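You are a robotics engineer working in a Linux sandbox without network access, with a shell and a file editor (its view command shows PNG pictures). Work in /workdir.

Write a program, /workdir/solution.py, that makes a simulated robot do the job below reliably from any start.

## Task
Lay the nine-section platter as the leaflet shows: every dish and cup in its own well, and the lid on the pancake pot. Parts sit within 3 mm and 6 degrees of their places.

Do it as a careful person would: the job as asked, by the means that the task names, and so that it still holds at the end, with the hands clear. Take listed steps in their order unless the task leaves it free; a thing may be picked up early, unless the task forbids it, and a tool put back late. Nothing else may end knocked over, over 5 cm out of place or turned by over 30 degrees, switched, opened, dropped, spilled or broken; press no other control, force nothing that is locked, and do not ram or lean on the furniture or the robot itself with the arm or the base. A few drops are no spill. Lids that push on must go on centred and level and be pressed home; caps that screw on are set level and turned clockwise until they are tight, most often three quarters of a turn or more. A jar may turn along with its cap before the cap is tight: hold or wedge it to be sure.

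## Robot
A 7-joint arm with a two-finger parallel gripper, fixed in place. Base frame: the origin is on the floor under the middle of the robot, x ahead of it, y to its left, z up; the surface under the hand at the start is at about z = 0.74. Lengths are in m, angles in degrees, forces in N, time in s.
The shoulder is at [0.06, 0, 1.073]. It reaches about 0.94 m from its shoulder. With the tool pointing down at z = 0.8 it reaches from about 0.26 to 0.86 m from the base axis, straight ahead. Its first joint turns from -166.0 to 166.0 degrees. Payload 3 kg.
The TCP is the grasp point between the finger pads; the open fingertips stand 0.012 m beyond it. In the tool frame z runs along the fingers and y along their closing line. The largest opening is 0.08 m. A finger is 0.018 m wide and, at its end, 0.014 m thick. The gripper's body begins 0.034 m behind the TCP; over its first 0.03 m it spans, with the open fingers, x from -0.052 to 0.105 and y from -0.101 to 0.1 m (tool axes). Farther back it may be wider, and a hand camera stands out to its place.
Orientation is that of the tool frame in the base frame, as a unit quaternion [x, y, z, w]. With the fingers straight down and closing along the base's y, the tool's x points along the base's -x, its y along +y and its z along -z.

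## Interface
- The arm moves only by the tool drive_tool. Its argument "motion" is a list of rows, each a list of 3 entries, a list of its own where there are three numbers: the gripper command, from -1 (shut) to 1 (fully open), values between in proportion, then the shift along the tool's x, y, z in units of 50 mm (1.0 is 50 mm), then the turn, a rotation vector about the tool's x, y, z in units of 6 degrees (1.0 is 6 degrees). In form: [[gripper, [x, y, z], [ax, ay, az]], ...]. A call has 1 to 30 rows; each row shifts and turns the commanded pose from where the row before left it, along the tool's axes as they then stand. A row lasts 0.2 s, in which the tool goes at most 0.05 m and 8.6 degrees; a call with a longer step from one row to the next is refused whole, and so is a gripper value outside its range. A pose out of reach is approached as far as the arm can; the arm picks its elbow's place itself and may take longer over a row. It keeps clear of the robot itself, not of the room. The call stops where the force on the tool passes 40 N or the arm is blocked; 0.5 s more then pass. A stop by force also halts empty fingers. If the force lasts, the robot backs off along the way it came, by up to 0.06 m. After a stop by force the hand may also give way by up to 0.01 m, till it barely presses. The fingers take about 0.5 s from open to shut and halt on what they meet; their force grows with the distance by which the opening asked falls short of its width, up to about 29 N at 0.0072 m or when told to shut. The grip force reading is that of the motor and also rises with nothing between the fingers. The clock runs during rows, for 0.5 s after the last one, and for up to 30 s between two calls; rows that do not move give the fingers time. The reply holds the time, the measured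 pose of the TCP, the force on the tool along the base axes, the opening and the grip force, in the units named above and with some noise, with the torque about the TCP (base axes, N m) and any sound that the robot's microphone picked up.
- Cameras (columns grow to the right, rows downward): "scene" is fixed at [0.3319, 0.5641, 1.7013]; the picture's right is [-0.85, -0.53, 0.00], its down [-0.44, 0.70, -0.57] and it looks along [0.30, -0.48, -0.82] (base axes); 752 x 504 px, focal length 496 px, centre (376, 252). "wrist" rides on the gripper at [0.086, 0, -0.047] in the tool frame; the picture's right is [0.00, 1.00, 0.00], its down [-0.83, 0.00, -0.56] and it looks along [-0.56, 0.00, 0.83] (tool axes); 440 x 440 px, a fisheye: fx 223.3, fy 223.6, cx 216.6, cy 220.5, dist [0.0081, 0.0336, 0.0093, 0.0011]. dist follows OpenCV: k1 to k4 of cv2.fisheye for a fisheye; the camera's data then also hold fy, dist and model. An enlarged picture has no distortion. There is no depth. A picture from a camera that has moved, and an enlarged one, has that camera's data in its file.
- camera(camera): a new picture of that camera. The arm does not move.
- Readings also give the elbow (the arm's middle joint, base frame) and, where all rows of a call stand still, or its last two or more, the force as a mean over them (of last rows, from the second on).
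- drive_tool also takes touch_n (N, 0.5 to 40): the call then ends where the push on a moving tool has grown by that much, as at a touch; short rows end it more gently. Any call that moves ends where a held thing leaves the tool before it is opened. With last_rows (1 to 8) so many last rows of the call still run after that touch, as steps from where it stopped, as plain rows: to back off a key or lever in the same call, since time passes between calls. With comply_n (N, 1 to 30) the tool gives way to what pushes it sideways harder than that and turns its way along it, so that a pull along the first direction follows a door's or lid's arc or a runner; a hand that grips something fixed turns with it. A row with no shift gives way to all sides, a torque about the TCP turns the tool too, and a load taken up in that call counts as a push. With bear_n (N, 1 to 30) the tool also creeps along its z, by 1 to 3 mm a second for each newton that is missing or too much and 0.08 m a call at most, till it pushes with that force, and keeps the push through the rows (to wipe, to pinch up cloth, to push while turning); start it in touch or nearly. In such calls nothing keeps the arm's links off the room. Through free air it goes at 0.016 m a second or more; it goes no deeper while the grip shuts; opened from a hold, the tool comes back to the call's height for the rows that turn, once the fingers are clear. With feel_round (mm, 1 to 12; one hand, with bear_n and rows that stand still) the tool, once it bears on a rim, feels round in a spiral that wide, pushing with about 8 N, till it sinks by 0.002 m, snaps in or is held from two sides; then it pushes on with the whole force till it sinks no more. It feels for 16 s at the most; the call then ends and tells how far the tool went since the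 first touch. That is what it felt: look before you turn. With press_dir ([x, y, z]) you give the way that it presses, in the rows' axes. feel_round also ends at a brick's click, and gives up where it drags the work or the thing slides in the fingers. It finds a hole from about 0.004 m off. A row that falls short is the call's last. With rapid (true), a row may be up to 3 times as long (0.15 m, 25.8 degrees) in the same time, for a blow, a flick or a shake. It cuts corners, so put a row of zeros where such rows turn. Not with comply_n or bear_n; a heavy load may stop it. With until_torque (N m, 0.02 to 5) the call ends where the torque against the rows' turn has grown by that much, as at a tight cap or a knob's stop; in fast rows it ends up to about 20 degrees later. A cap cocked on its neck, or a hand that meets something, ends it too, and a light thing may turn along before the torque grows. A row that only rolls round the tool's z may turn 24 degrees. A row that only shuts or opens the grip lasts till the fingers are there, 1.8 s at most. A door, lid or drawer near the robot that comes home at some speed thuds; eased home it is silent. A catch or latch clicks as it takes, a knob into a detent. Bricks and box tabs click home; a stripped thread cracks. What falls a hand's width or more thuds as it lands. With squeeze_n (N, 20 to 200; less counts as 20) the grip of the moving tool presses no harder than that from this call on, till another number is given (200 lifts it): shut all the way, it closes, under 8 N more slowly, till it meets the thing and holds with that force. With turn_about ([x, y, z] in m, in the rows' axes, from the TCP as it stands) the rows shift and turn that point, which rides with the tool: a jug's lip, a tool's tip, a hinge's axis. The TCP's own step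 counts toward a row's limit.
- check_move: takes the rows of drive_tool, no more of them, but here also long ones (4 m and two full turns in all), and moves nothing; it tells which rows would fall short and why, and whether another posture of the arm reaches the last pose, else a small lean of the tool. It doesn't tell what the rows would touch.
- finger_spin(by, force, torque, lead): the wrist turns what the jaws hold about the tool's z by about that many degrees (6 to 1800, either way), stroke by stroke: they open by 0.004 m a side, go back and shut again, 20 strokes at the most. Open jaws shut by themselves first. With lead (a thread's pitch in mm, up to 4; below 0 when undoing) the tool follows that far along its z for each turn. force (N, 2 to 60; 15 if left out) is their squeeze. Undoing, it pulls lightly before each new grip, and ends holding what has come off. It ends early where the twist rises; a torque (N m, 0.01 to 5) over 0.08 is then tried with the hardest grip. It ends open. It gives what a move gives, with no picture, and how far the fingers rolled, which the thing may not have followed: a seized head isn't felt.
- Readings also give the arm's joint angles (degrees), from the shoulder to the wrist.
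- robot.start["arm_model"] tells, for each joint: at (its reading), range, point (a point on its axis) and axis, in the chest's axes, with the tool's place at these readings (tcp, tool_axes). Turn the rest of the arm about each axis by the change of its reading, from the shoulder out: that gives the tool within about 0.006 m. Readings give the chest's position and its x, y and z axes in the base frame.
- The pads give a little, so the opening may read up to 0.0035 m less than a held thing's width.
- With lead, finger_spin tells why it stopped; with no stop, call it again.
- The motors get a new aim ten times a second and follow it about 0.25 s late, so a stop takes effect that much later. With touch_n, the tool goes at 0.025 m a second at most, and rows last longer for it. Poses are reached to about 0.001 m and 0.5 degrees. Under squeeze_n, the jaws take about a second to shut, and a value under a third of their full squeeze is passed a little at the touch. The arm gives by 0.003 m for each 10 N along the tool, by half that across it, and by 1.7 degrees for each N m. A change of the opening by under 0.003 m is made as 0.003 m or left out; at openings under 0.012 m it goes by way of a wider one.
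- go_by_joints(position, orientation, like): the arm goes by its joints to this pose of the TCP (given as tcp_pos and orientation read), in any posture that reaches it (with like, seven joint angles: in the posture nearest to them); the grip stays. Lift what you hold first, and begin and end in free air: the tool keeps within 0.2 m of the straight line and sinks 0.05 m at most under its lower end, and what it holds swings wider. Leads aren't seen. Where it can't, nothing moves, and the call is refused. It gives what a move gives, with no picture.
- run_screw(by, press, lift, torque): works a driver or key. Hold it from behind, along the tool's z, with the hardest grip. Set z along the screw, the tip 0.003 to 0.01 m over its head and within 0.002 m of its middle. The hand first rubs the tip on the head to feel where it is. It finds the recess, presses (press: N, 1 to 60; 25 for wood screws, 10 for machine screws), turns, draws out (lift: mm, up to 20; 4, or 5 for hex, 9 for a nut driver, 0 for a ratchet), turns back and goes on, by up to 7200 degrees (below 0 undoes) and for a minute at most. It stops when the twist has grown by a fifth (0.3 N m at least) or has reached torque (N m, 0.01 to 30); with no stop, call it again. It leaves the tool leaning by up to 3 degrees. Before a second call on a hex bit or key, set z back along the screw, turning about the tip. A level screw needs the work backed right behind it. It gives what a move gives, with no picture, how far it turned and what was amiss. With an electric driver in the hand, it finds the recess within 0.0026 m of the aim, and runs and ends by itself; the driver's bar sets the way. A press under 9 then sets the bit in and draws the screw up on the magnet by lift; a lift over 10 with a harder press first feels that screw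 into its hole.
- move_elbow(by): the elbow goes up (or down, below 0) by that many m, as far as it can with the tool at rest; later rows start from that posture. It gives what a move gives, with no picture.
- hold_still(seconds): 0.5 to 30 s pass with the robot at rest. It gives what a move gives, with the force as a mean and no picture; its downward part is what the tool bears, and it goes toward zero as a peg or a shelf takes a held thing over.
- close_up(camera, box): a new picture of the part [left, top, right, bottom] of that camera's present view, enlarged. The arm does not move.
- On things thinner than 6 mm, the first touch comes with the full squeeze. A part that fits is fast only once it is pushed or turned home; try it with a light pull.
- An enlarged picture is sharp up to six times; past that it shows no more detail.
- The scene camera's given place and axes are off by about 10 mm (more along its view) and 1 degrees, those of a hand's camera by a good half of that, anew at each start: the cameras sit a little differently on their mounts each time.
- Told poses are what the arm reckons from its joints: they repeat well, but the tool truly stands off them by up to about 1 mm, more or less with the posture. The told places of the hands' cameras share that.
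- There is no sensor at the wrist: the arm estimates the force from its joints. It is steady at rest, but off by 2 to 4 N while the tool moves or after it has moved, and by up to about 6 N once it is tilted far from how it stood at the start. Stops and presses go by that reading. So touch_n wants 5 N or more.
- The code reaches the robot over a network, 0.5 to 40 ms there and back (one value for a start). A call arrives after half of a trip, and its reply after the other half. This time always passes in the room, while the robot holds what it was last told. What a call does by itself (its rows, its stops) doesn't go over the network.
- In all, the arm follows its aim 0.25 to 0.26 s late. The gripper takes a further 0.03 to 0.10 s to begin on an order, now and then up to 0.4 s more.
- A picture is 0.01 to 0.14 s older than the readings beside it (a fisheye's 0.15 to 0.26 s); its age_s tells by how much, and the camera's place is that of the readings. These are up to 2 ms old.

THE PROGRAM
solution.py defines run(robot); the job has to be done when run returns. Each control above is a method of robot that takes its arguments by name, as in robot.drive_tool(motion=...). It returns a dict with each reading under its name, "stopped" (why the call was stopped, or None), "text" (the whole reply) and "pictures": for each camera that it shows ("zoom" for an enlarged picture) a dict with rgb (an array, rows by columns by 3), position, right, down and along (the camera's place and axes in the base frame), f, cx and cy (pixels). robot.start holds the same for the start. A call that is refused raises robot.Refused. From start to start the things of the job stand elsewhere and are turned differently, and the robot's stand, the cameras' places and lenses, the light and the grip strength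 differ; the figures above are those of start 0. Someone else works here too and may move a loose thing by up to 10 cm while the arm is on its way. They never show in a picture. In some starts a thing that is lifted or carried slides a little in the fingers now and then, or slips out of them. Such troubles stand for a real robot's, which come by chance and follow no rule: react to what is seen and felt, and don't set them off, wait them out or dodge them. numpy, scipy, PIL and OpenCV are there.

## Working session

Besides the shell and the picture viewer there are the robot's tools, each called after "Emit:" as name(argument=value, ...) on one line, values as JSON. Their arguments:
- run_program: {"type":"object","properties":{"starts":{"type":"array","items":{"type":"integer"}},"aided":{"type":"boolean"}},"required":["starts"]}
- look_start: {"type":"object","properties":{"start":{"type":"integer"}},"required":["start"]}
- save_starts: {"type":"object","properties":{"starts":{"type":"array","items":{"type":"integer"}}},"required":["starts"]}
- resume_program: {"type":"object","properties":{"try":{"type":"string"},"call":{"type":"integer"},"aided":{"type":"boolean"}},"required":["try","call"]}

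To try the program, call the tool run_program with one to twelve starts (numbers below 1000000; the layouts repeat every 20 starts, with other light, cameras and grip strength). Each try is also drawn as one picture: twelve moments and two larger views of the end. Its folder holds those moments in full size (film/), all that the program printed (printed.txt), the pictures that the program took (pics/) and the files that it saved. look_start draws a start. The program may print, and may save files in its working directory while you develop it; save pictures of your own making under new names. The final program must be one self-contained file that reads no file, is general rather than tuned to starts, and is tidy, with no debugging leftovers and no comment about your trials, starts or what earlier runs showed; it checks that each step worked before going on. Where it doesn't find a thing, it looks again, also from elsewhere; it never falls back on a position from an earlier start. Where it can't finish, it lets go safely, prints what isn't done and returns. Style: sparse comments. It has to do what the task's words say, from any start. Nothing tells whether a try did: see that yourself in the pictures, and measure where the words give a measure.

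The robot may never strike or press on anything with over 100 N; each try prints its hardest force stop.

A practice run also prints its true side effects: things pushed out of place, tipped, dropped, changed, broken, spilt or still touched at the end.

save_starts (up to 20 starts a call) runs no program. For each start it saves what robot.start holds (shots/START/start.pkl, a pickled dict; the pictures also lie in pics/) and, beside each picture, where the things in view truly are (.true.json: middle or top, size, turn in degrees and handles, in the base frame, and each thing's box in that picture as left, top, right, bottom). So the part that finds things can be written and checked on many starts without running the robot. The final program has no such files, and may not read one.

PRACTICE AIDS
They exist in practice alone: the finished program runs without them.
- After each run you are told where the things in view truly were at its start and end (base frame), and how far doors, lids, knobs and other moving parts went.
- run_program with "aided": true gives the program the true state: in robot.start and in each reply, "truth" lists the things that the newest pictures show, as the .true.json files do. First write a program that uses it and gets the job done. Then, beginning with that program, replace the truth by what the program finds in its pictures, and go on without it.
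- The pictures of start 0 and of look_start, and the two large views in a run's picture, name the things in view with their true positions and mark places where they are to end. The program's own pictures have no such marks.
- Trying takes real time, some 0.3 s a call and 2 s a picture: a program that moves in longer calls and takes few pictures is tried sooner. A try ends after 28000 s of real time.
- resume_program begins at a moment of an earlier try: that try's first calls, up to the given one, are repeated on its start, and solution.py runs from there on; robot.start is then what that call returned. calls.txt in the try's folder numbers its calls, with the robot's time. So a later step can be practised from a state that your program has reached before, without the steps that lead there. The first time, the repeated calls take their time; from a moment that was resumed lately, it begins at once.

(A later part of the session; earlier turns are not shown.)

```bash
cd /workdir && cat src/c_arm* src/d_scene*
```

```text
SHOULDER = np.array([0.06, 0.0, 1.073])
FINGERTIP, PALM, WRIST = 0.012, -0.034, 0.207
SQUEEZE = 0.004
TOUCH = 6.0
ROW_SHIFT, ROW_TURN = 0.05, 6.0


def down(yaw, at=(0, 0, 0)):
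    """The hand pointing down, with its camera looking toward yaw."""
    return flat(*at, yaw) @ pose(turn=(0, 180, 0))


def backed(tool, by):
    return tool @ pose((0, 0, -by))


def facing(tool):
    return np.degrees(np.arctan2(-tool[1, 0], -tool[0, 0]))


def slant(tool):
    return 180 - tilt_of(tool)


def forearm(tool):
    """About how the forearm stands at this pose: its bearing and its angle from straight down."""
    x, y = backed(tool, WRIST)[:2, 3] - SHOULDER[:2]
    return np.degrees(np.arctan2(y, x)), 95 * np.hypot(x, y) - 10


def twist(tool):
    """About what the last joint reads at this pose."""
    bearing, slope = forearm(tool)
    x, y, _ = leaning(180 - slope, bearing)[:3, 2] @ tool[:3, :3]
    return wrap(np.degrees(np.arctan2(y, -x)) + 45) - 45


def strain(tool):
    """How many degrees the wrist is beyond its easy range, in its twist and toward being straight."""
    bearing, slope = forearm(tool)
    outward = np.degrees(np.arctan2(tool[:3, 2] @ heading(bearing), -tool[2, 2]))
    return max(0.0, abs(twist(tool) + 45) + 0.4 * slant(tool) - 150) + 5 * max(0.0, outward + 14 - slope)


def overreach(tool):
    """How far the wrist is beyond its easy reach from the shoulder."""
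    wrist = backed(tool, WRIST)[:3, 3] - SHOULDER
    along = wrist @ tool[:3, 2]
    return np.hypot(along, np.linalg.norm(wrist - along * tool[:3, 2]) - 0.088) - 0.703


def out_of_reach(where, margin):
    return overreach(down(0, where[:3, 3] + 0.03 * UP)) > -margin


def within_reach(tool):
    inward = (SHOULDER - tool[:3, 3]) * (1, 1, 0)
    return shifted(tool, inward / np.linalg.norm(inward) * max(0.0, overreach(tool) + 0.02))


@functools.lru_cache
def hand_points(opening):
    """Points on the fingers, and round the hand's body, camera and wrist, in the tool frame."""
    profile = [(0, 0.012), (0.007, 0.012), (0.0145, 0.012), (0, 0.003), (0.0145, 0.003), (0.0145, -0.006),
               (0.02, -0.014), (0.026, -0.022), (0.032, -0.030)]
    fingers = [(x, side * (opening / 2 + y), z) for side in (-1, 1) for x in (-0.01, 0, 0.01) for y, z in profile]
    body = itertools.product(np.linspace(-0.052, 0.033, 5), np.linspace(-0.101, 0.101, 11), [PALM])
    camera = itertools.product(np.linspace(0.05, 0.105, 4), (-0.03, 0, 0.03), [PALM])
    behind = itertools.product((-0.065, 0.11), (-0.03, 0.03), [-0.07])
    wrist = [0.08 * heading(angle) - (WRIST + 0.04) * UP for angle in range(0, 360, 45)]
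    return np.array([*fingers, *body, *camera, *behind, *wrist])


class Arm:
    """Drives the tool along straight lines and keeps track of its commanded pose."""

    def __init__(self, robot):
        self.robot = robot
        self.grip = 1.0
        self.mount = np.eye(4)
        self.note(robot.start)
        self.aim = self.rest = self.tool

    def note(self, reply):
        self.tool = pose(reply["tcp_pos"], Rotation.from_quat(reply["orientation"]).as_rotvec(degrees=True))
        self.opening, self.stopped = reply["width"], reply["stopped"]

    def look(self):
        return View(self.robot.camera(camera="wrist")["pictures"]["wrist"], self.tool, self.opening, self.mount)

    def line(self, start, goal, speed, unwind):
        yaws = facing(start), facing(goal)
        turn = wrap(yaws[1] - yaws[0])
        if unwind:
            turn += 360 * round((twist(start) - twist(goal) - turn) / 360)
        leans = [turn_of(inverse(down(yaw)) @ m) for yaw, m in zip(yaws, (start, goal))]
        shift = goal[:3, 3] - start[:3, 3]
        needed = max(np.linalg.norm(shift) / (0.2 * speed), np.hypot(turn, np.linalg.norm(leans[1] - leans[0])) / 7.5)
        if needed < 1:
            paces = np.ones(1)
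        else:
            paces = np.r_[0.3, 0.7, np.ones(max(0, int(np.ceil(needed - 2)))), 0.7, 0.3]
        return [down(yaws[0] + t * turn, start[:3, 3] + t * shift) @ pose(turn=leans[0] + t * (leans[1] - leans[0]))
                for t in np.cumsum(paces) / paces.sum()]

    def move(self, *goals, speed=0.1, unwind=False, **options):
        """Goes through the goals; False where the move was stopped or fell short."""
        path = [self.aim]
        for goal in goals:
            path += self.line(path[-1], goal, speed, unwind and abs(wrap(facing(goal) - facing(path[-1]))) > 5)
        path += [path[-1]] * 2
        for first in range(0, len(path) - 1, 30):
            part = path[first:first + 31]
            steps = [inverse(a) @ b for a, b in zip(part, part[1:])]
            rows = [[self.grip, (s[:3, 3] / ROW_SHIFT).tolist(), (turn_of(s) / ROW_TURN).tolist()] for s in steps]
            self.note(self.robot.drive_tool(motion=rows, **options))
            self.aim = part[-1]
            if self.stopped or self.distance(self.aim) > 0.006:
                self.resume(part)
                return False
        drift = inverse(self.aim) @ self.tool
        self.aim = self.aim @ pose(0.6 * drift[:3, 3], 0.6 * turn_of(drift))
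        return True

    def feel(self, goal, beyond=0.0, force=TOUCH):
        """Goes gently to the goal, or that far below it; False where it meets something twice before the goal."""
        for _ in range(4):
            before = self.tool
            self.move(shifted(goal, -beyond * UP), touch_n=force)
            if self.distance(goal) < 0.003 or beyond and self.tool[2, 3] < goal[2, 3] + 0.003:
                return True
            if self.distance(before) < 0.003:
                break
        return False

    def distance(self, goal):
        error = inverse(goal) @ self.tool
        return np.linalg.norm(error[:3, 3]) + 0.001 * np.linalg.norm(turn_of(error))

    def resume(self, path):
        steps = [(a, inverse(a) @ b) for a, b in zip(path, path[1:])]
        nearest = min((a @ pose(t * s[:3, 3], t * turn_of(s)) for a, s in steps for t in np.linspace(0, 1, 41)),
                      key=self.distance)
        self.aim = nearest if self.distance(nearest) < 0.003 else self.tool.copy()

    def travel(self, goal, height, speed):
        """Rises to height, crosses over and comes down to the goal."""
        ends = [at_height(m, height) for m in (self.aim, goal) if m[2, 3] < height - 0.005]
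        return self.move(*ends, goal, speed=speed, unwind=True)

    def unwind(self):
        """Takes the posture of the start again."""
        start = self.robot.start
        with contextlib.suppress(self.robot.Refused):
            self.note(self.robot.go_by_joints(position=start["tcp_pos"], orientation=start["orientation"],
                                              like=start["joint angles"]))
            self.aim = self.tool

    def set_opening(self, opening):
        self.grip = float(np.clip(opening / 0.04 - 1, -1, 1))

    def jaws(self, opening):
        self.set_opening(opening)
        self.note(self.robot.drive_tool(motion=[[self.grip, [0, 0, 0], [0, 0, 0]]] * 2))

    def pinch(self, width):
        """Closes gently on a thing of about that width; False where there is none."""
        for opening in (width - SQUEEZE, width - 2 * SQUEEZE):
            self.jaws(opening)
            if self.opening > opening + 0.002:
                return self.opening < width + 0.005
        return False

    @property
    def holding(self):
        return self.opening > (self.grip + 1) * 0.04 + 0.0012


class Thing:
    """where is its last known pose; it belongs at place on its base."""

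    def __init__(self, name, shape, base=None, place=None, tint=None):
        self.name, self.shape, self.base, self.place, self.tint = name, shape, base, place, tint
        self.where = None
        self.seen = self.laid = False
        self.missed = []

    @property
    def solid(self):
        return self.shape.body, self.where

    @property
    def top(self):
        return apply(self.where, self.shape.body.corners)[:, 2].max()

    @property
    def target(self):
        return self.base.where @ self.place

    def in_place(self):
        error = inverse(self.target) @ self.where
        turned = self.shape.period and abs(yaw_of(error)) > 5
        return self.seen and np.linalg.norm(error[:3, 3]) < 0.003 and tilt_of(error) < 3 and not turned


def leaflet(platter):
    """The leaflet's parts in the order of its steps; the top of its plan lies along the platter's x."""
    def part(name, shape, ring, angle, tint):
        return Thing(name, shape, platter, flat(0, 0, WELL_FLOOR, angle) @ pose((ring, 0, 0)), tint)

    pot = part("pancake pot", POT, 0.0, 0, (0.98, 0.91, 0.75))
    return [part("cucumber dish", DISH, DISH_RING, 45, (0.46, 0.75, 0.29)),
            part("carrot dish", DISH, DISH_RING, 0, (0.90, 0.46, 0.19)),
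            part("egg yolk dish", DISH, DISH_RING, 135, (0.98, 0.84, 0.21)),
            part("beef dish", DISH, DISH_RING, 90, (0.45, 0.28, 0.23)),
            part("shrimp dish", DISH, DISH_RING, -135, (1.01, 0.74, 0.72)),
            part("cabbage dish", DISH, DISH_RING, 180, (0.41, 0.23, 0.48)),
            part("pepper dish", DISH, DISH_RING, -45, (0.81, 0.23, 0.22)),
            part("mushroom dish", DISH, DISH_RING, -90, (0.23, 0.22, 0.22)),
            part("bean paste cup", CUP, CUP_RING, -135, (0.41, 0.25, 0.17)),
            part("pesto cup", CUP, CUP_RING, 135, (0.37, 0.58, 0.24)),
            part("chilli paste cup", CUP, CUP_RING, 45, (0.77, 0.19, 0.18)),
            part("mustard cup", CUP, CUP_RING, -45, (1.03, 0.84, 0.19)),
            pot,
            Thing("lid", LID, pot, pose((0, 0, LID_SEAT)), (2.4, 1.0, 0.95))]


def likeliest(things, tint):
    return None if tint is None else min(things, key=lambda thing: unlikeness(tint, thing.tint))


class Scene:
    """What stands where, as the pictures have shown it."""

    def __init__(self):
        self.platter = Thing("platter", PLATTER)
        self.parts = leaflet(self.platter)
        self.trays = []
        self.load = None

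    def standing(self, but=None):
        return [part for part in self.parts if part.where is not None and part not in (but, self.load)]

    def blockers(self, but=None):
        return [part.solid for part in self.standing(but)]

    def neighbours(self, thing):
        return [part for part in self.standing(thing) if not part.laid and apart(part.where, thing.where) < 0.125]

    def tray_under(self, where):
        point = np.r_[where[:2, 3], TRAY_FLOOR]
        return next((tray for tray in self.trays if TRAY.body.distance(tray.where, point) < 0), None)

    def riders(self, tray):
        return [part for part in self.standing() if self.tray_under(part.where) is tray]

    def floor(self, thing, where):
        """The height at which the thing would stand there."""
        if thing.shape is TRAY:
            return TABLE
        if thing.base.seen and apart(thing.target, where) < 0.008:
            return thing.target[2, 3]
        if PLATTER.body.distance(self.platter.where, np.r_[where[:2, 3], TRAY_FLOOR]) < 0:
            return TABLE + PLATTER.height
        return TRAY_FLOOR if self.tray_under(where) else TABLE

    def stands_level(self, view, thing):
        return thing.seen and tilt_of(thing.where) < 2 and agreement([view], thing.shape.edges, thing.where) > 0.9 \
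            and abs(thing.where[2, 3] - self.floor(thing, thing.where)) < 0.002

    def is_possible(self, part, where):
        """Whether the part could rest there: on or against something, and not in the table, platter or a laid part."""
        points = apply(where, part.shape.body.corners)
        core = (points + points.mean(0)) / 2
        fixed = [self.platter.solid] + [other.solid for other in self.standing(part) if other.laid]
        near = [gap((part.shape.body, where), solid) for solid in self.solids(part)]
        return TABLE - 0.005 < points[:, 2].min() and min(*near, points[:, 2].min() - TRAY_FLOOR) < 0.006 \
            and min(body.distance(there, core).min() for body, there in fixed) > -0.008

    def has_its_colour(self, views, part, where, blockers):
        clearest = max(views, key=lambda view: evidence([view], part.shape.edges, where, blockers))
        tint = colour(clearest, part.shape, where, blockers)
        alike = [other for other in self.parts if other.shape is part.shape]
        return likeliest(alike, tint) is part and unlikeness(tint, part.tint) < 0.35

    def recognises(self, views, thing, where, blockers):
        stayed = thing.seen and apart(thing.where, where) < 0.006
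        if agreement(views, thing.shape.edges, where, blockers) < (0.72 if stayed else 0.8):
            return False
        return stayed or thing.shape is TRAY \
            or self.has_its_colour(views, thing, where, blockers) and self.is_possible(thing, where)

    def measure(self, views, thing, guess):
        """Fits the thing near guess, flat on its floor if that agrees with the pictures; None if it isn't there."""
        shape, blockers = thing.shape, self.blockers(thing)

        def loosely(start, shift=0.008, turn=10, reaches=(7, 5, 4, 3, 2, 2)):
            return fit(views, shape.edges, start, [shift] * 3 + [turn] * 3, reaches, blockers, shape.top)

        def score(where):
            return agreement(views, shape.edges, where, blockers)

        start = shape.settled(guess, self.floor(thing, guess))
        best = fit(views, shape.edges, start, (0.005, 0.005, 1e-4, 0.01, 0.01, 5), (6, 4, 3, 2, 2), blockers,
                   inverse(start) @ pose((start @ shape.top)[:3, 3]))
        if shape is not TRAY and score(best) < 0.94:
            sight = (views[0].camera - guess @ shape.top)[:3, 3]
            options = [(best, 0.06), (loosely(guess, 0.0005, 0.5, (2, 2)), 0.03), (loosely(best), 0.0)] + \
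                [(loosely(shifted(guess, nearer * sight)), 0.0) for nearer in (0.0, 0.1, 0.2)]
            best, _ = max(options, key=lambda option: score(option[0]) + option[1])
        return best if self.recognises(views, thing, best, blockers) else None

    def detect(self, view, things, centre, radius, floor=TRAY_FLOOR):
        """Looks for the missing ones of these things, standing round centre."""
        for shape in dict.fromkeys(thing.shape for thing in things):
            wanted = [thing for thing in things if thing.shape is shape and not thing.seen]
            for guess in candidates(view, shape, shape.rim, floor, centre, radius, 10) if wanted else ():
                tint = None if shape is TRAY else colour(view, shape, guess)
                thing = wanted[0] if tint is None else likeliest(wanted, tint)
                if thing.seen or tint is not None and unlikeness(tint, thing.tint) > 0.6:
                    continue
                where = self.measure([view], thing, guess)
                if where is not None:
                    thing.where, thing.seen = where, True

    def detect_askew(self, views, part, centre, radius):
        """Looks for a part by its contour in several pictures."""
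        shape, lines = part.shape, part.shape.askew_edges
        blockers = [self.platter.solid] + [other.solid for other in self.standing(part) if other.seen]
        spots = np.vstack([ground_map(centre, np.arange(-radius, radius, 0.006), z).reshape(-1, 3)
                           for z in np.arange(0.748, 0.81, 0.008)])
        room = np.min([body.distance(where, spots) for body, where in blockers], axis=0)
        resting = (room > 0) & (np.minimum(room, spots[:, 2] - TRAY_FLOOR) < shape.radius + 0.008)
        spots = spots[resting & (np.linalg.norm(spots[:, :2] - centre, axis=1) < radius)]

        def merit(where):
            """The ends have one contour; the mouth is told by its inner edge and its colour."""
            total = evidence(views, lines, where, blockers) + 2 * evidence(views, lines[lines["sign"] != 0], where, blockers)
            for view in views:
                square, tint = view.squareness(shape, where), colour(view, shape, where, blockers)
                if square > 0.25 and tint is not None and shape is not LID:
                    total += 200 * square * (unlikeness(tint, 1.0) - unlikeness(tint, part.tint))
            return total

        fits = [max((fit(views, lines, guess, [0.008] * 3 + [15] * 3, (8, 6, 5, 4, 3, 2, 2), blockers, shape.middle)
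                     for guess in guesses), key=merit) for guesses in sweep(views, shape, spots)]
        if part.seen and tilt_of(part.where) < 50:
            fits.append(part.where)
        fits.sort(key=merit, reverse=True)
        part.seen = False
        for rank, where in enumerate(fits):
            outdone = any(apart(where @ shape.middle, better @ shape.middle) < 0.015 for better in fits[:rank])
            if not outdone and distinctness(views, lines, where, blockers) > 6.5 and self.is_possible(part, where) \
                    and (tilt_of(where) > 50 or self.has_its_colour(views, part, where, blockers)):
                part.where, part.seen = where, True
                return

    def observe(self, views, things):
        """Measures again those of the things that are in sight, and looks round for any that are gone."""
        for thing in things:
            showing = [view for view in views if view.shows(thing.shape, thing.where, self.blockers(thing))]
            if showing and tilt_of(thing.where) < 50:
                where = self.measure(showing, thing, thing.where)
                if where is None:
                    thing.seen = thing.laid = False
                    self.detect(showing[-1], [thing], thing.where[:2, 3], 0.13)
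                else:
                    thing.where, thing.seen = where, True

    def follow_platter(self, view, guess=None, blockers=()):
        """Measures the platter again, by its own edges and the rims of the laid parts, which ride on it."""
        guess = levelled(self.platter.where if guess is None else guess, TABLE)
        local = inverse(self.platter.where)
        laid = [part for part in self.parts if part.laid]
        lines = np.concatenate([PLATTER.edges, *[placed(part.shape.rim[::2], local @ part.where) for part in laid]])
        blockers = [*blockers, *[(part.shape.body, guess @ local @ part.where) if part.laid else part.solid
                                 for part in self.standing()]]
        where = fit([view], lines, guess, (0.002, 0.002, 0.001, 0.2, 0.2, 0.7), (6, 4, 3, 2, 2), blockers)
        if agreement([view], lines, where, blockers) < 0.55:
            return False
        for thing in [self.platter, *laid]:
            thing.where = where @ local @ thing.where
        return True

    def solids(self, but):
        return [self.platter.solid, *self.blockers(but), *[(rim, tray.where) for tray in self.trays for rim in TRAY_RIMS]]

    def room(self, points, but=None):
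        """How far each point is from the things on the table."""
        return np.min([body.distance(where, points) for body, where in self.solids(but)], axis=0)

    def overhang(self, points):
        """How far the points stand out past the platter and trays, toward the leaflet and the walls."""
        homes = [self.platter.solid, *[(TRAY.body, tray.place) for tray in self.trays]]
        corners = np.vstack([apply(where, body.corners) for body, where in homes])
        return points - np.clip(points, (0.0, corners[:, 1].min(), 0.0), (*corners[:, :2].max(0), np.inf))

    def free_spot(self, near):
        """A bare place within easy reach, best on a tray."""
        spots = ground_map((0.54, 0.0), np.arange(-0.5, 0.51, 0.02), TRAY_FLOOR + 0.002).reshape(-1, 3)
        spots = spots[(spots[:, 0] > 0.35) & (np.abs(np.hypot(*spots[:, :2].T) - 0.57) < 0.15)]
        outside = sum(np.abs(self.overhang(spots + (0.1, side, 0))).sum(1) for side in (-0.1, 0.1))
        bare = np.array([self.tray_under(pose(spot)) is None for spot in spots])
        cost = 100 * (outside - np.minimum(self.room(spots), 0.09)) + 3 * np.linalg.norm(spots - near, axis=1) + bare
        return spots[cost.argmin()]
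```

```bash
cd /workdir && cat src/e_job*
```

```text
HOVER = 0.075
CRUISE = 0.85
CARRY = 0.797
MOUTH = 0.016
PITCH_RANGE = (-25, 50)
ATTEMPTS = 8
NUDGES = [(0, 0), (0, 0), (-0.0012, 0), (0, 0.0012), (0, -0.0012), (0.0012, 0)]

# A part in a plain grip can be laid at once; from any other it is first set down and taken anew.
Grip = namedtuple("Grip", "cost tool held width opening plain")


def righting(held):
    """The hand's pose, pitched about its closing line, that brings its load most nearly upright."""
    x, y, z = held[:3, 2]
    return pose(turn=(0, 180 + np.clip(np.degrees(np.arctan2(x, -z)), *PITCH_RANGE) * (abs(y) < 0.7), 0))


def holds_by_walls(shape):
    if shape.period:
        stances = [(0, side, (0, slide), shape.width, abs(slide) < 0.01)
                   for side in (90, -90) for slide in np.arange(-2, 3) * 0.006]
        stances += [(0, side, (slide, 0), 0.0637 + 0.83 * slide, False)
                    for side in (0, 180) for slide in (0, -0.009, -0.018)]
    else:
        stances = [(turn, 90, (0, 0), shape.width, True) for turn in range(0, 360, 15)]
    for (turn, side, middle, width, plain), pitch in itertools.product(stances, range(-170, 181, 10)):
        level = shape.height - shape.depth / 2
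        if abs(pitch) > 95:
            level, width = shape.depth / 2, POT.width if shape is LID else width
        tool = flat(*middle, level, side) @ pose(turn=(0, 180 + pitch, 0))
        for spare in (0, 0.005) if shape.period or abs(wrap(pitch, 180)) < 45 else (0,):
            yield turn, backed(tool, FINGERTIP - shape.depth / 2 + spare), width, plain and pitch == 0, \
                600 * spare + 300 * np.linalg.norm(middle)


def holds_by_ends(shape):
    for side, roll in itertools.product(range(0, 360, 15), () if shape is LID else (90, -90)):
        tool = flat(0, 0, shape.height / 2, side) @ pose(turn=(roll, 0, 0))
        reach = 1 / (shape.body.normals[:-2] @ -tool[:3, 2] / shape.body.offsets[:-2]).max()
        yield 0, backed(tool, reach - 0.004), shape.height, False, 0.0


@functools.lru_cache
def grips(shape):
    """The ways to hold a part, cheapest first, with the tool's pose in the part's frame."""
    ways, tipping = [], np.degrees(np.arctan2(shape.body.offsets[0], shape.height / 2))
    for turn, tool, width, plain, cost in itertools.chain(holds_by_walls(shape), holds_by_ends(shape)):
        held = inverse(tool)
        if apply(held, shape.body.corners)[:, 2].min() > PALM + 0.003:
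            left = tilt_of(righting(held) @ held)
            cost += 6 * (not plain) + 0.2 * left + 10 * (left > 0.75 * tipping)
            ways += [Grip(cost + 300 * (0.009 - margin), flat(0, 0, 0, turn) @ tool, held, width,
                          min(0.08, width + 2 * margin), plain) for margin in (0.009, 0.005, 0.003)]
    return sorted(ways, key=lambda grip: grip.cost)


def fingertips(grip):
    return apply(grip.tool, [(0, side * grip.opening / 2, FINGERTIP) for side in (-1, 1)])


class Trouble(Exception):
    """A step did not work."""


class Lost(Trouble):
    """A thing is nowhere to be seen."""


class Job:
    def __init__(self, robot):
        self.arm = Arm(robot)
        self.scene = Scene()
        self.held = None

    def do(self):
        self.survey()
        for _ in range(3):
            for part in self.scene.parts:
                if not part.laid and (part.base.laid or part.base is self.scene.platter):
                    self.persist(self.lay, part)
            self.persist(self.inspect, self.scene.platter)
            if all(part.laid for part in self.scene.parts):
                break
        for tray in self.scene.trays:
            self.persist(self.return_tray, tray)

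    def persist(self, step, thing):
        for _ in range(ATTEMPTS):
            try:
                return step(thing)
            except Trouble as trouble:
                print(f"{thing.name}: {trouble}")
                self.let_go()
                if isinstance(trouble, Lost):
                    return

    def undone(self):
        return [f"the {part.name} is not in its place" for part in self.scene.parts if not part.laid] + \
            ["a tray is not put back" for tray in self.scene.trays if apart(tray.where, tray.place) > 0.03]

    # Moving

    def clear_height(self, goal):
        """The tool's height at which the hand and its load clear everything on the way to the goal."""
        load, points = self.scene.load, hand_points(0.08)
        if load:
            points = np.vstack([points, apply(self.held, load.shape.body.corners)])
        hang = max(-(points @ tool[2, :3]).min() for tool in (self.arm.aim, goal))
        height = hang + max([CARRY] + [part.top + 0.012 for part in self.scene.standing()])
        return height if load else max(CRUISE, height + 0.01)

    def go(self, goal):
        arm = self.arm
        for _ in range(2):
            arrived = arm.travel(goal, self.clear_height(goal), 0.12 if self.scene.load else 0.22)
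            self.check_grip()
            if arrived:
                return
            if arm.stopped:
                break
            arm.move(shifted(arm.aim, 0.06 * UP))
            arm.unwind()
        raise Trouble("the arm was stopped on its way")

    def carry_over(self, goal):
        self.go(at_height(goal, self.clear_height(goal)))

    def check_grip(self):
        scene = self.scene
        if scene.load and not self.arm.holding:
            part, scene.load = scene.load, None
            part.where = levelled(self.arm.tool @ self.held, TRAY_FLOOR)
            raise Trouble("it slipped out of the fingers")

    # Looking

    def look_from(self, x, y, z, yaw):
        tool = within_reach(down(yaw, (x, y, z)))
        self.go(down(yaw + 180, tool[:3, 3]) if strain(tool) else tool)
        return self.arm.look()

    def survey(self):
        scene = self.scene
        self.find_platter()
        x, y = scene.platter.where[:2, 3]
        views = [self.look_from(x, y, z, yaw) for z, yaw in ((0.95, 0), (0.90, -80), (0.95, 90), (0.90, 170))]
        where = fit(views, PLATTER.edges, levelled(scene.platter.where, TABLE), (0.01, 0.01, 2e-4, 0.05, 0.05, 3),
                    (12, 10, 8, 6, 4, 3, 2, 2), mount_freedom=[0.006] * 3 + [0.7] * 3)
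        if agreement(views, PLATTER.edges, where) < 0.75:
            raise Trouble("the platter could not be measured")
        scene.platter.where = where
        for side in (1, -1):
            centre = 0.62, y + side * 0.33
            view = self.look_from(centre[0] - 0.02, centre[1], 0.97, side * 90)
            tray = Thing("tray", TRAY)
            scene.detect(view, [tray], centre, 0.15, TABLE)
            if tray.seen:
                tray.where = tray.place = flat(*tray.where[:3, 3], wrap(yaw_of(tray.where), 180))
                scene.trays.append(tray)
            scene.detect(view, scene.parts, centre, 0.24)
        self.orient_plan()

    def orient_plan(self):
        """The platter is the same all four ways round: takes the one that faces the robot and suits the wrist."""
        platter = self.scene.platter
        dishes = [part for part in self.scene.standing() if part.shape is DISH]

        def cost(where):
            return abs(yaw_of(where)) + 10 * sum(
                min(strain(dish.where @ down(side)) + strain(where @ dish.place @ down(side)) for side in (90, -90))
                for dish in dishes)

        platter.where = min((platter.where @ flat(0, 0, 0, turn) for turn in (0, 90, 180, 270)), key=cost)

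    def find_platter(self):
        scene, platter = self.scene, self.scene.platter
        spots = [(0.55, 0.03), (0.55, -0.2), (0.55, 0.25), (0.42, 0.0)]
        for x, y in spots if platter.where is None else [platter.where[:2, 3]] + spots:
            view = self.look_from(x, y, 1.0, 0)
            for guess in candidates(view, PLATTER, PLATTER.rim, TABLE, (x + 0.03, y), 0.3, 2):
                if platter.where is None:
                    guess = fit([view], PLATTER.edges, guess, (0.01, 0.01, 0.005, 1, 1, 3), (8, 6, 4, 3, 2))
                    if agreement([view], PLATTER.edges, guess) > 0.7:
                        platter.where, platter.seen = guess, True
                        return
                else:
                    yaw = yaw_of(platter.where)
                    if scene.follow_platter(view, flat(*guess[:3, 3], yaw + wrap(yaw_of(guess) - yaw, 90))):
                        return
        raise Trouble("the platter was not found")

    def search(self, thing):
        """Looks for a thing round its last place, and then all over the table."""
        middle = self.scene.platter.where[1, 3]
        places = [((x, middle + y), 0.97, 0.24, 3) for y in (0.0, -0.3, 0.3) for x in (0.64, 0.44)]
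        if thing.where is not None:
            places.insert(0, (thing.where[:2, 3], 0.88, 0.16, 6))
        self.arm.set_opening(0.08)
        for centre, *ring in places:
            self.look_round(thing, centre, *ring)
            if thing.seen and tilt_of(thing.where) > 50:
                found = (thing.where @ thing.shape.middle)[:2, 3]
                if np.linalg.norm(found - centre) > 0.025:
                    self.look_round(thing, found, 0.87, 0.06, 6)
            if thing.seen:
                return
        raise Lost("it was not found")

    def look_round(self, thing, centre, z, radius, count):
        """Looks at a place from all sides, unless the thing is soon seen standing level."""
        scene, views = self.scene, []
        ahead = facing(self.arm.tool) + twist(self.arm.tool)
        yaws = ahead + 45 + (np.arange(count) - (count - 1) / 2) * 285 / max(count - 1, 3)
        for yaw in yaws if twist(self.arm.tool) > -45 else yaws[::-1]:
            tool = down(yaw, np.r_[centre, z] - 0.05 * heading(yaw))
            beyond = scene.overhang(apply(tool, hand_points(0.08)))
            views.append(self.look_from(*tool[:3, 3] - beyond.max(0) - beyond.min(0), yaw))
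            scene.follow_platter(views[-1])
            for floor in (TRAY_FLOOR, 0.77):
                scene.detect(views[-1], [thing], centre, radius, floor)
            if scene.stands_level(views[-1], thing):
                return
        if thing.shape is not TRAY:
            scene.observe(views, [part for part in scene.standing(thing) if not part.laid
                                  and np.linalg.norm(part.where[:2, 3] - centre) < radius])
            scene.detect_askew(views, thing, centre, radius)

    def inspect(self, platter):
        scene = self.scene
        view = self.look_from(*platter.where[:2, 3], 0.92, 0)
        if not scene.follow_platter(view):
            self.find_platter()
            view = self.look_from(*platter.where[:2, 3], 0.92, 0)
        laid = [part for part in scene.parts if part.laid]
        scene.observe([view], laid)
        for part in laid:
            part.laid = part.in_place()

    # Choosing how to hold

    def awkwardness(self, tool, opening, part):
        scene = self.scene
        points = np.vstack([apply(backed(tool, by), hand_points(opening)) for by in (0, 0.012, 0.03, 0.06)])
        room = min(scene.room(points, part).min(), points[:, 2].min() - TRAY_FLOOR + 0.001)
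        overhang = np.abs(scene.overhang(points)).max()
        return 3000 * max(0.0, 0.0025 - room) + 200 * max(0.0, 0.008 - room) + 0.3 * strain(tool) \
            + 1000 * max(0.0, overreach(tool), overreach(backed(tool, HOVER)), overhang - 0.08) \
            + 40 * overhang + 0.003 * abs(twist(tool) - twist(self.arm.tool))

    def is_hemmed_in(self, part, grasp):
        return self.scene.room(apply(grasp.tool, hand_points(grasp.opening)), part).min() < 0

    def choose_grasp(self, part):
        best = Grip(np.inf, *[None] * 5)
        for grip in grips(part.shape):
            if grip.cost > best.cost:
                break
            grasp = grip._replace(tool=part.where @ grip.tool)
            if slant(grasp.tool) > 45:
                continue
            cost = grip.cost + 0.1 * slant(grasp.tool) + self.awkwardness(grasp.tool, grip.opening, part)
            if grip.plain and part.shape.period:
                cost += 0.3 * strain(part.target @ grip.tool)
            for tip in part.missed:
                cost += 5 * np.exp(-((fingertips(grasp) - tip) ** 2).sum(1) / 0.01 ** 2).sum()
            if cost < best.cost:
                best = grasp._replace(cost=cost)
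        if best.tool is None:
            raise Trouble("there is no way to take hold of it")
        return best

    def choose_release(self, part):
        """The part's turn about its place, and the opening that frees it; best with the camera over the platter."""
        def cost(option):
            turn, opening = option
            tool = part.target @ turn @ inverse(self.held)
            return self.awkwardness(tool, opening, part) - 100 * opening \
                + 20 * apart(tool @ pose((CAMERA_OFFSET, 0, 0)), self.scene.platter.where)

        turns = [flat(0, 0, 0, turn) for turn in range(0, 360, part.shape.period or 15)]
        return min(itertools.product(turns, part.shape.width + np.array([0.01, 0.007, 0.0045])), key=cost)

    # Handling the parts

    def lay(self, part):
        grasp = self.approach(part)
        if not part.in_place():
            self.pick(part, grasp)
            if not grasp.plain:
                raise Trouble("it is held askew and must be set down first")
            self.measure_hold(self.arm.look())
            self.put(part)
            view = self.arm.look()
            self.scene.follow_platter(view)
            self.scene.observe([view], [part])
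            if not part.in_place():
                raise Trouble("it does not sit in its place")
        part.laid = True

    def approach(self, part, may_clear=True):
        """Brings the open hand over the part, till a look from there confirms the grasp."""
        scene = self.scene
        for _ in range(6):
            if not part.seen:
                self.search(part)
            if out_of_reach(part.where, 0.005) and scene.tray_under(part.where):
                self.pull_tray(scene.tray_under(part.where))
                continue
            grasp = self.choose_grasp(part)
            if self.is_hemmed_in(part, grasp) and may_clear and self.make_way(part):
                continue
            self.arm.set_opening(grasp.opening)
            self.go(backed(grasp.tool, HOVER))
            view = self.arm.look()
            if apart(part.where, scene.platter.where) < 0.2:
                scene.follow_platter(view)
            scene.observe([view], [part] + scene.neighbours(part))
            if part.seen:
                grasp = self.choose_grasp(part)
                if self.arm.distance(backed(grasp.tool, HOVER)) < 0.025:
                    return grasp
        raise Trouble("no steady view of it")

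    def make_way(self, part):
        """Sets aside the nearest loose neighbour that can be taken; False where there is none."""
        for other in sorted(self.scene.neighbours(part), key=lambda other: gap(other.solid, part.solid)):
            if gap(other.solid, part.solid) < 0.03 and not self.is_hemmed_in(other, self.choose_grasp(other)):
                self.pick(other, self.approach(other, may_clear=False))
                self.set_down()
                part.seen = False
                return True
        return False

    def pick(self, part, grasp):
        arm = self.arm
        arm.set_opening(grasp.opening)
        part.missed.extend(fingertips(grasp))
        part.seen = tilt_of(part.where) < 45
        if not (arm.move(backed(grasp.tool, HOVER - 0.02)) and arm.feel(grasp.tool)):
            raise Trouble("the fingers met something on their way down")
        if not arm.pinch(grasp.width):
            raise Trouble("the fingers did not close on it")
        self.scene.load, self.held, part.seen = part, grasp.held, False
        if grasp.plain:
            part.missed.clear()
        self.carry_over(arm.aim)

    def measure_hold(self, view):
        """Finds how the load sits in the fingers, where it may have slid down, along or round."""
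        lines, blockers = self.scene.load.shape.held_edges, self.scene.blockers()

        def trial(x, z, pitch):
            guess = pose((x, 0, z), (0, pitch, 0)) @ self.held
            where = fit([view], lines, view.tool @ guess, (0.003, 0.0005, 0.003, 0.4, 4 if pitch else 0.05, 0.5),
                        (3, 2, 2), blockers, inverse(guess))
            held = inverse(view.tool) @ where
            doubt = 0.06 * bool(pitch) + 5 * np.linalg.norm(held[:3, 3] - self.held[:3, 3])
            return agreement([view], lines, where, blockers) - doubt, held

        score, held = trial(0, 0, 0)
        if score < 0.87:
            slides = itertools.product(np.arange(-3, 4) * 0.0025, np.arange(-2, 5) * 0.0025, (0, -4, 4, -11, 11))
            score, held = max(itertools.starmap(trial, slides), key=lambda result: result[0])
        if score < 0.5:
            raise Trouble("it is not seen in the fingers")
        self.held = held

    def sight(self):
        """Measures the load and the platter in one picture; False where the platter is not seen."""
        view = self.arm.look()
        self.measure_hold(view)
        return self.scene.follow_platter(view, blockers=[(self.scene.load.shape.body, view.tool @ self.held)])

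    def put(self, part):
        arm = self.arm

        def over(height, nudge=(0, 0)):
            return part.target @ pose((*nudge, height)) @ turn @ inverse(self.held)

        for nudge in NUDGES:
            for _ in range(4):
                turn, opening = self.choose_release(part)
                self.carry_over(over(0))
                if not self.sight():
                    self.find_platter()
                elif apart(arm.tool, over(0)) < 0.015:
                    break
            else:
                raise Trouble("its place is not in view")
            self.carry_over(over(0))
            arm.feel(over(MOUTH))
            self.check_grip()
            self.sight()
            if apart(arm.tool, over(MOUTH)) < 0.006:
                arm.move(over(MOUTH, nudge))
                seated = arm.feel(over(0, nudge), 0.005, 2 * TOUCH if part.shape is LID else TOUCH)
                self.check_grip()
                if seated:
                    return self.release(opening)
        raise Trouble("it does not go into its place")

    def release(self, opening):
        arm, scene, part = self.arm, self.scene, self.scene.load
        where = arm.tool @ self.held
        part.where, scene.load = part.shape.settled(where, scene.floor(part, where)), None
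        part.seen = apart(part.where, part.target) < 0.005
        part.missed.clear()
        arm.jaws(opening)
        arm.move(backed(arm.aim, HOVER))

    def set_down(self):
        """Stands the load on a free spot, as nearly upright as the hand can hold it."""
        arm, part = self.arm, self.scene.load
        spot, opening = self.scene.free_spot(arm.tool[:3, 3]), arm.opening + 0.012
        tools = [flat(*spot, yaw) @ righting(self.held) for yaw in range(0, 360, 15)]
        hang = spot[2] - apply(tools[0] @ self.held, part.shape.body.corners)[:, 2].min()
        tool = min((shifted(tool, hang * UP) for tool in tools), key=lambda tool: self.awkwardness(tool, opening, part))
        height = self.clear_height(tool)
        arm.travel(at_height(tool, height), height, 0.12)
        self.check_grip()
        arm.feel(at_height(arm.aim, TRAY_FLOOR + hang), 0.01)
        self.release(opening)

    def let_go(self):
        """Sets any load down and lifts the hand clear."""
        arm = self.arm
        if self.scene.load:
            try:
                self.set_down()
            except Trouble as trouble:
                print(trouble)
        if arm.holding or arm.tool[2, 3] < CARRY:
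            arm.jaws(arm.opening + 0.008 * arm.holding)
        if arm.tool[2, 3] < CRUISE - 0.01:
            arm.move(backed(arm.aim, 0.04), at_height(backed(arm.aim, 0.04), CRUISE + 0.03))

    # Handling the trays

    def pull_tray(self, tray):
        """Draws a tray nearer, clear of the platter, till all that is on it can be reached."""
        scene = self.scene
        untouched = apart(tray.where, tray.place) < 0.012
        self.view_tray(tray)
        if untouched:
            tray.place = tray.where
        riders = scene.riders(tray)
        others = [scene.platter] + [part for part in scene.standing() if part not in riders]

        def room(shift):
            return min(gap((TRAY.body, shifted(tray.where, shift)), other.solid) for other in others)

        options = []
        for angle in range(-20, 21, 5):
            way = -heading(yaw_of(tray.where) + angle)
            for length in np.arange(0.02, 0.23, 0.01):
                if room(length * way) < min(0.012, room(0 * way) + 0.04 * length):
                    break
                if not any(out_of_reach(shifted(part.where, length * way), 0.02) for part in riders):
                    options.append((length + 0.003 * abs(angle), length * way))
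                    break
        if not options:
            raise Trouble("it is out of reach, and its tray has no room to come nearer")
        self.slide_tray(tray, shifted(tray.where, min(options, key=lambda option: option[0])[1]))

    def return_tray(self, tray):
        if apart(tray.where, tray.place) > 0.012:
            self.view_tray(tray)
            self.slide_tray(tray, tray.place)
        if apart(tray.where, tray.place) > 0.012:
            raise Trouble("it is not back in its place")

    def view_tray(self, tray):
        scene = self.scene
        side = np.sign(tray.where[1, 3] - scene.platter.where[1, 3])
        yaw = yaw_of(tray.where)
        view = self.look_from(*tray.where[:2, 3] - (0.03, 0), 0.97, side * 90)
        scene.observe([view], [tray] + scene.riders(tray))
        if not tray.seen:
            self.search(tray)
        tray.where = flat(*tray.where[:3, 3], yaw + wrap(yaw_of(tray.where) - yaw, 180))

    def slide_tray(self, tray, goal):
        """Pinches the tray's near rim and slides it over the table."""
        arm, opening = self.arm, 0.022
        holds = [down(side, (-0.1535, offset, 0.019)) for side in (90, -90) for offset in np.arange(-0.06, 0.061, 0.005)]
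        hold = min(holds, key=lambda hold: 10 * abs(hold[1, 3]) + self.awkwardness(tray.where @ hold, opening, None))
        arm.set_opening(opening)
        self.go(backed(tray.where @ hold, HOVER + 0.015))
        if not (arm.move(backed(tray.where @ hold, 0.05)) and arm.feel(tray.where @ hold)):
            raise Trouble("the fingers met something at the tray's rim")
        arm.jaws(0)
        if not 0.001 < arm.opening < 0.007:
            raise Trouble("the fingers did not close on the tray's rim")
        before, moved = arm.tool, [tray] + self.scene.riders(tray)
        arm.move(goal @ hold, speed=0.05)
        change = levelled(arm.tool @ inverse(before), 0.0)
        for thing in moved:
            thing.where = change @ thing.where
        arm.jaws(opening)
        arm.move(backed(arm.aim, HOVER))
        self.view_tray(tray)


def run(robot):
    job = Job(robot)
    try:
        job.do()
    except (Trouble, robot.Refused) as trouble:
        print(f"Stopped: {trouble}")
    job.let_go()
    job.arm.travel(job.arm.rest, CRUISE + 0.05, 0.22)
    undone = job.undone()
    print("Not done: " + "; ".join(undone) if undone else "The platter is laid.")
```

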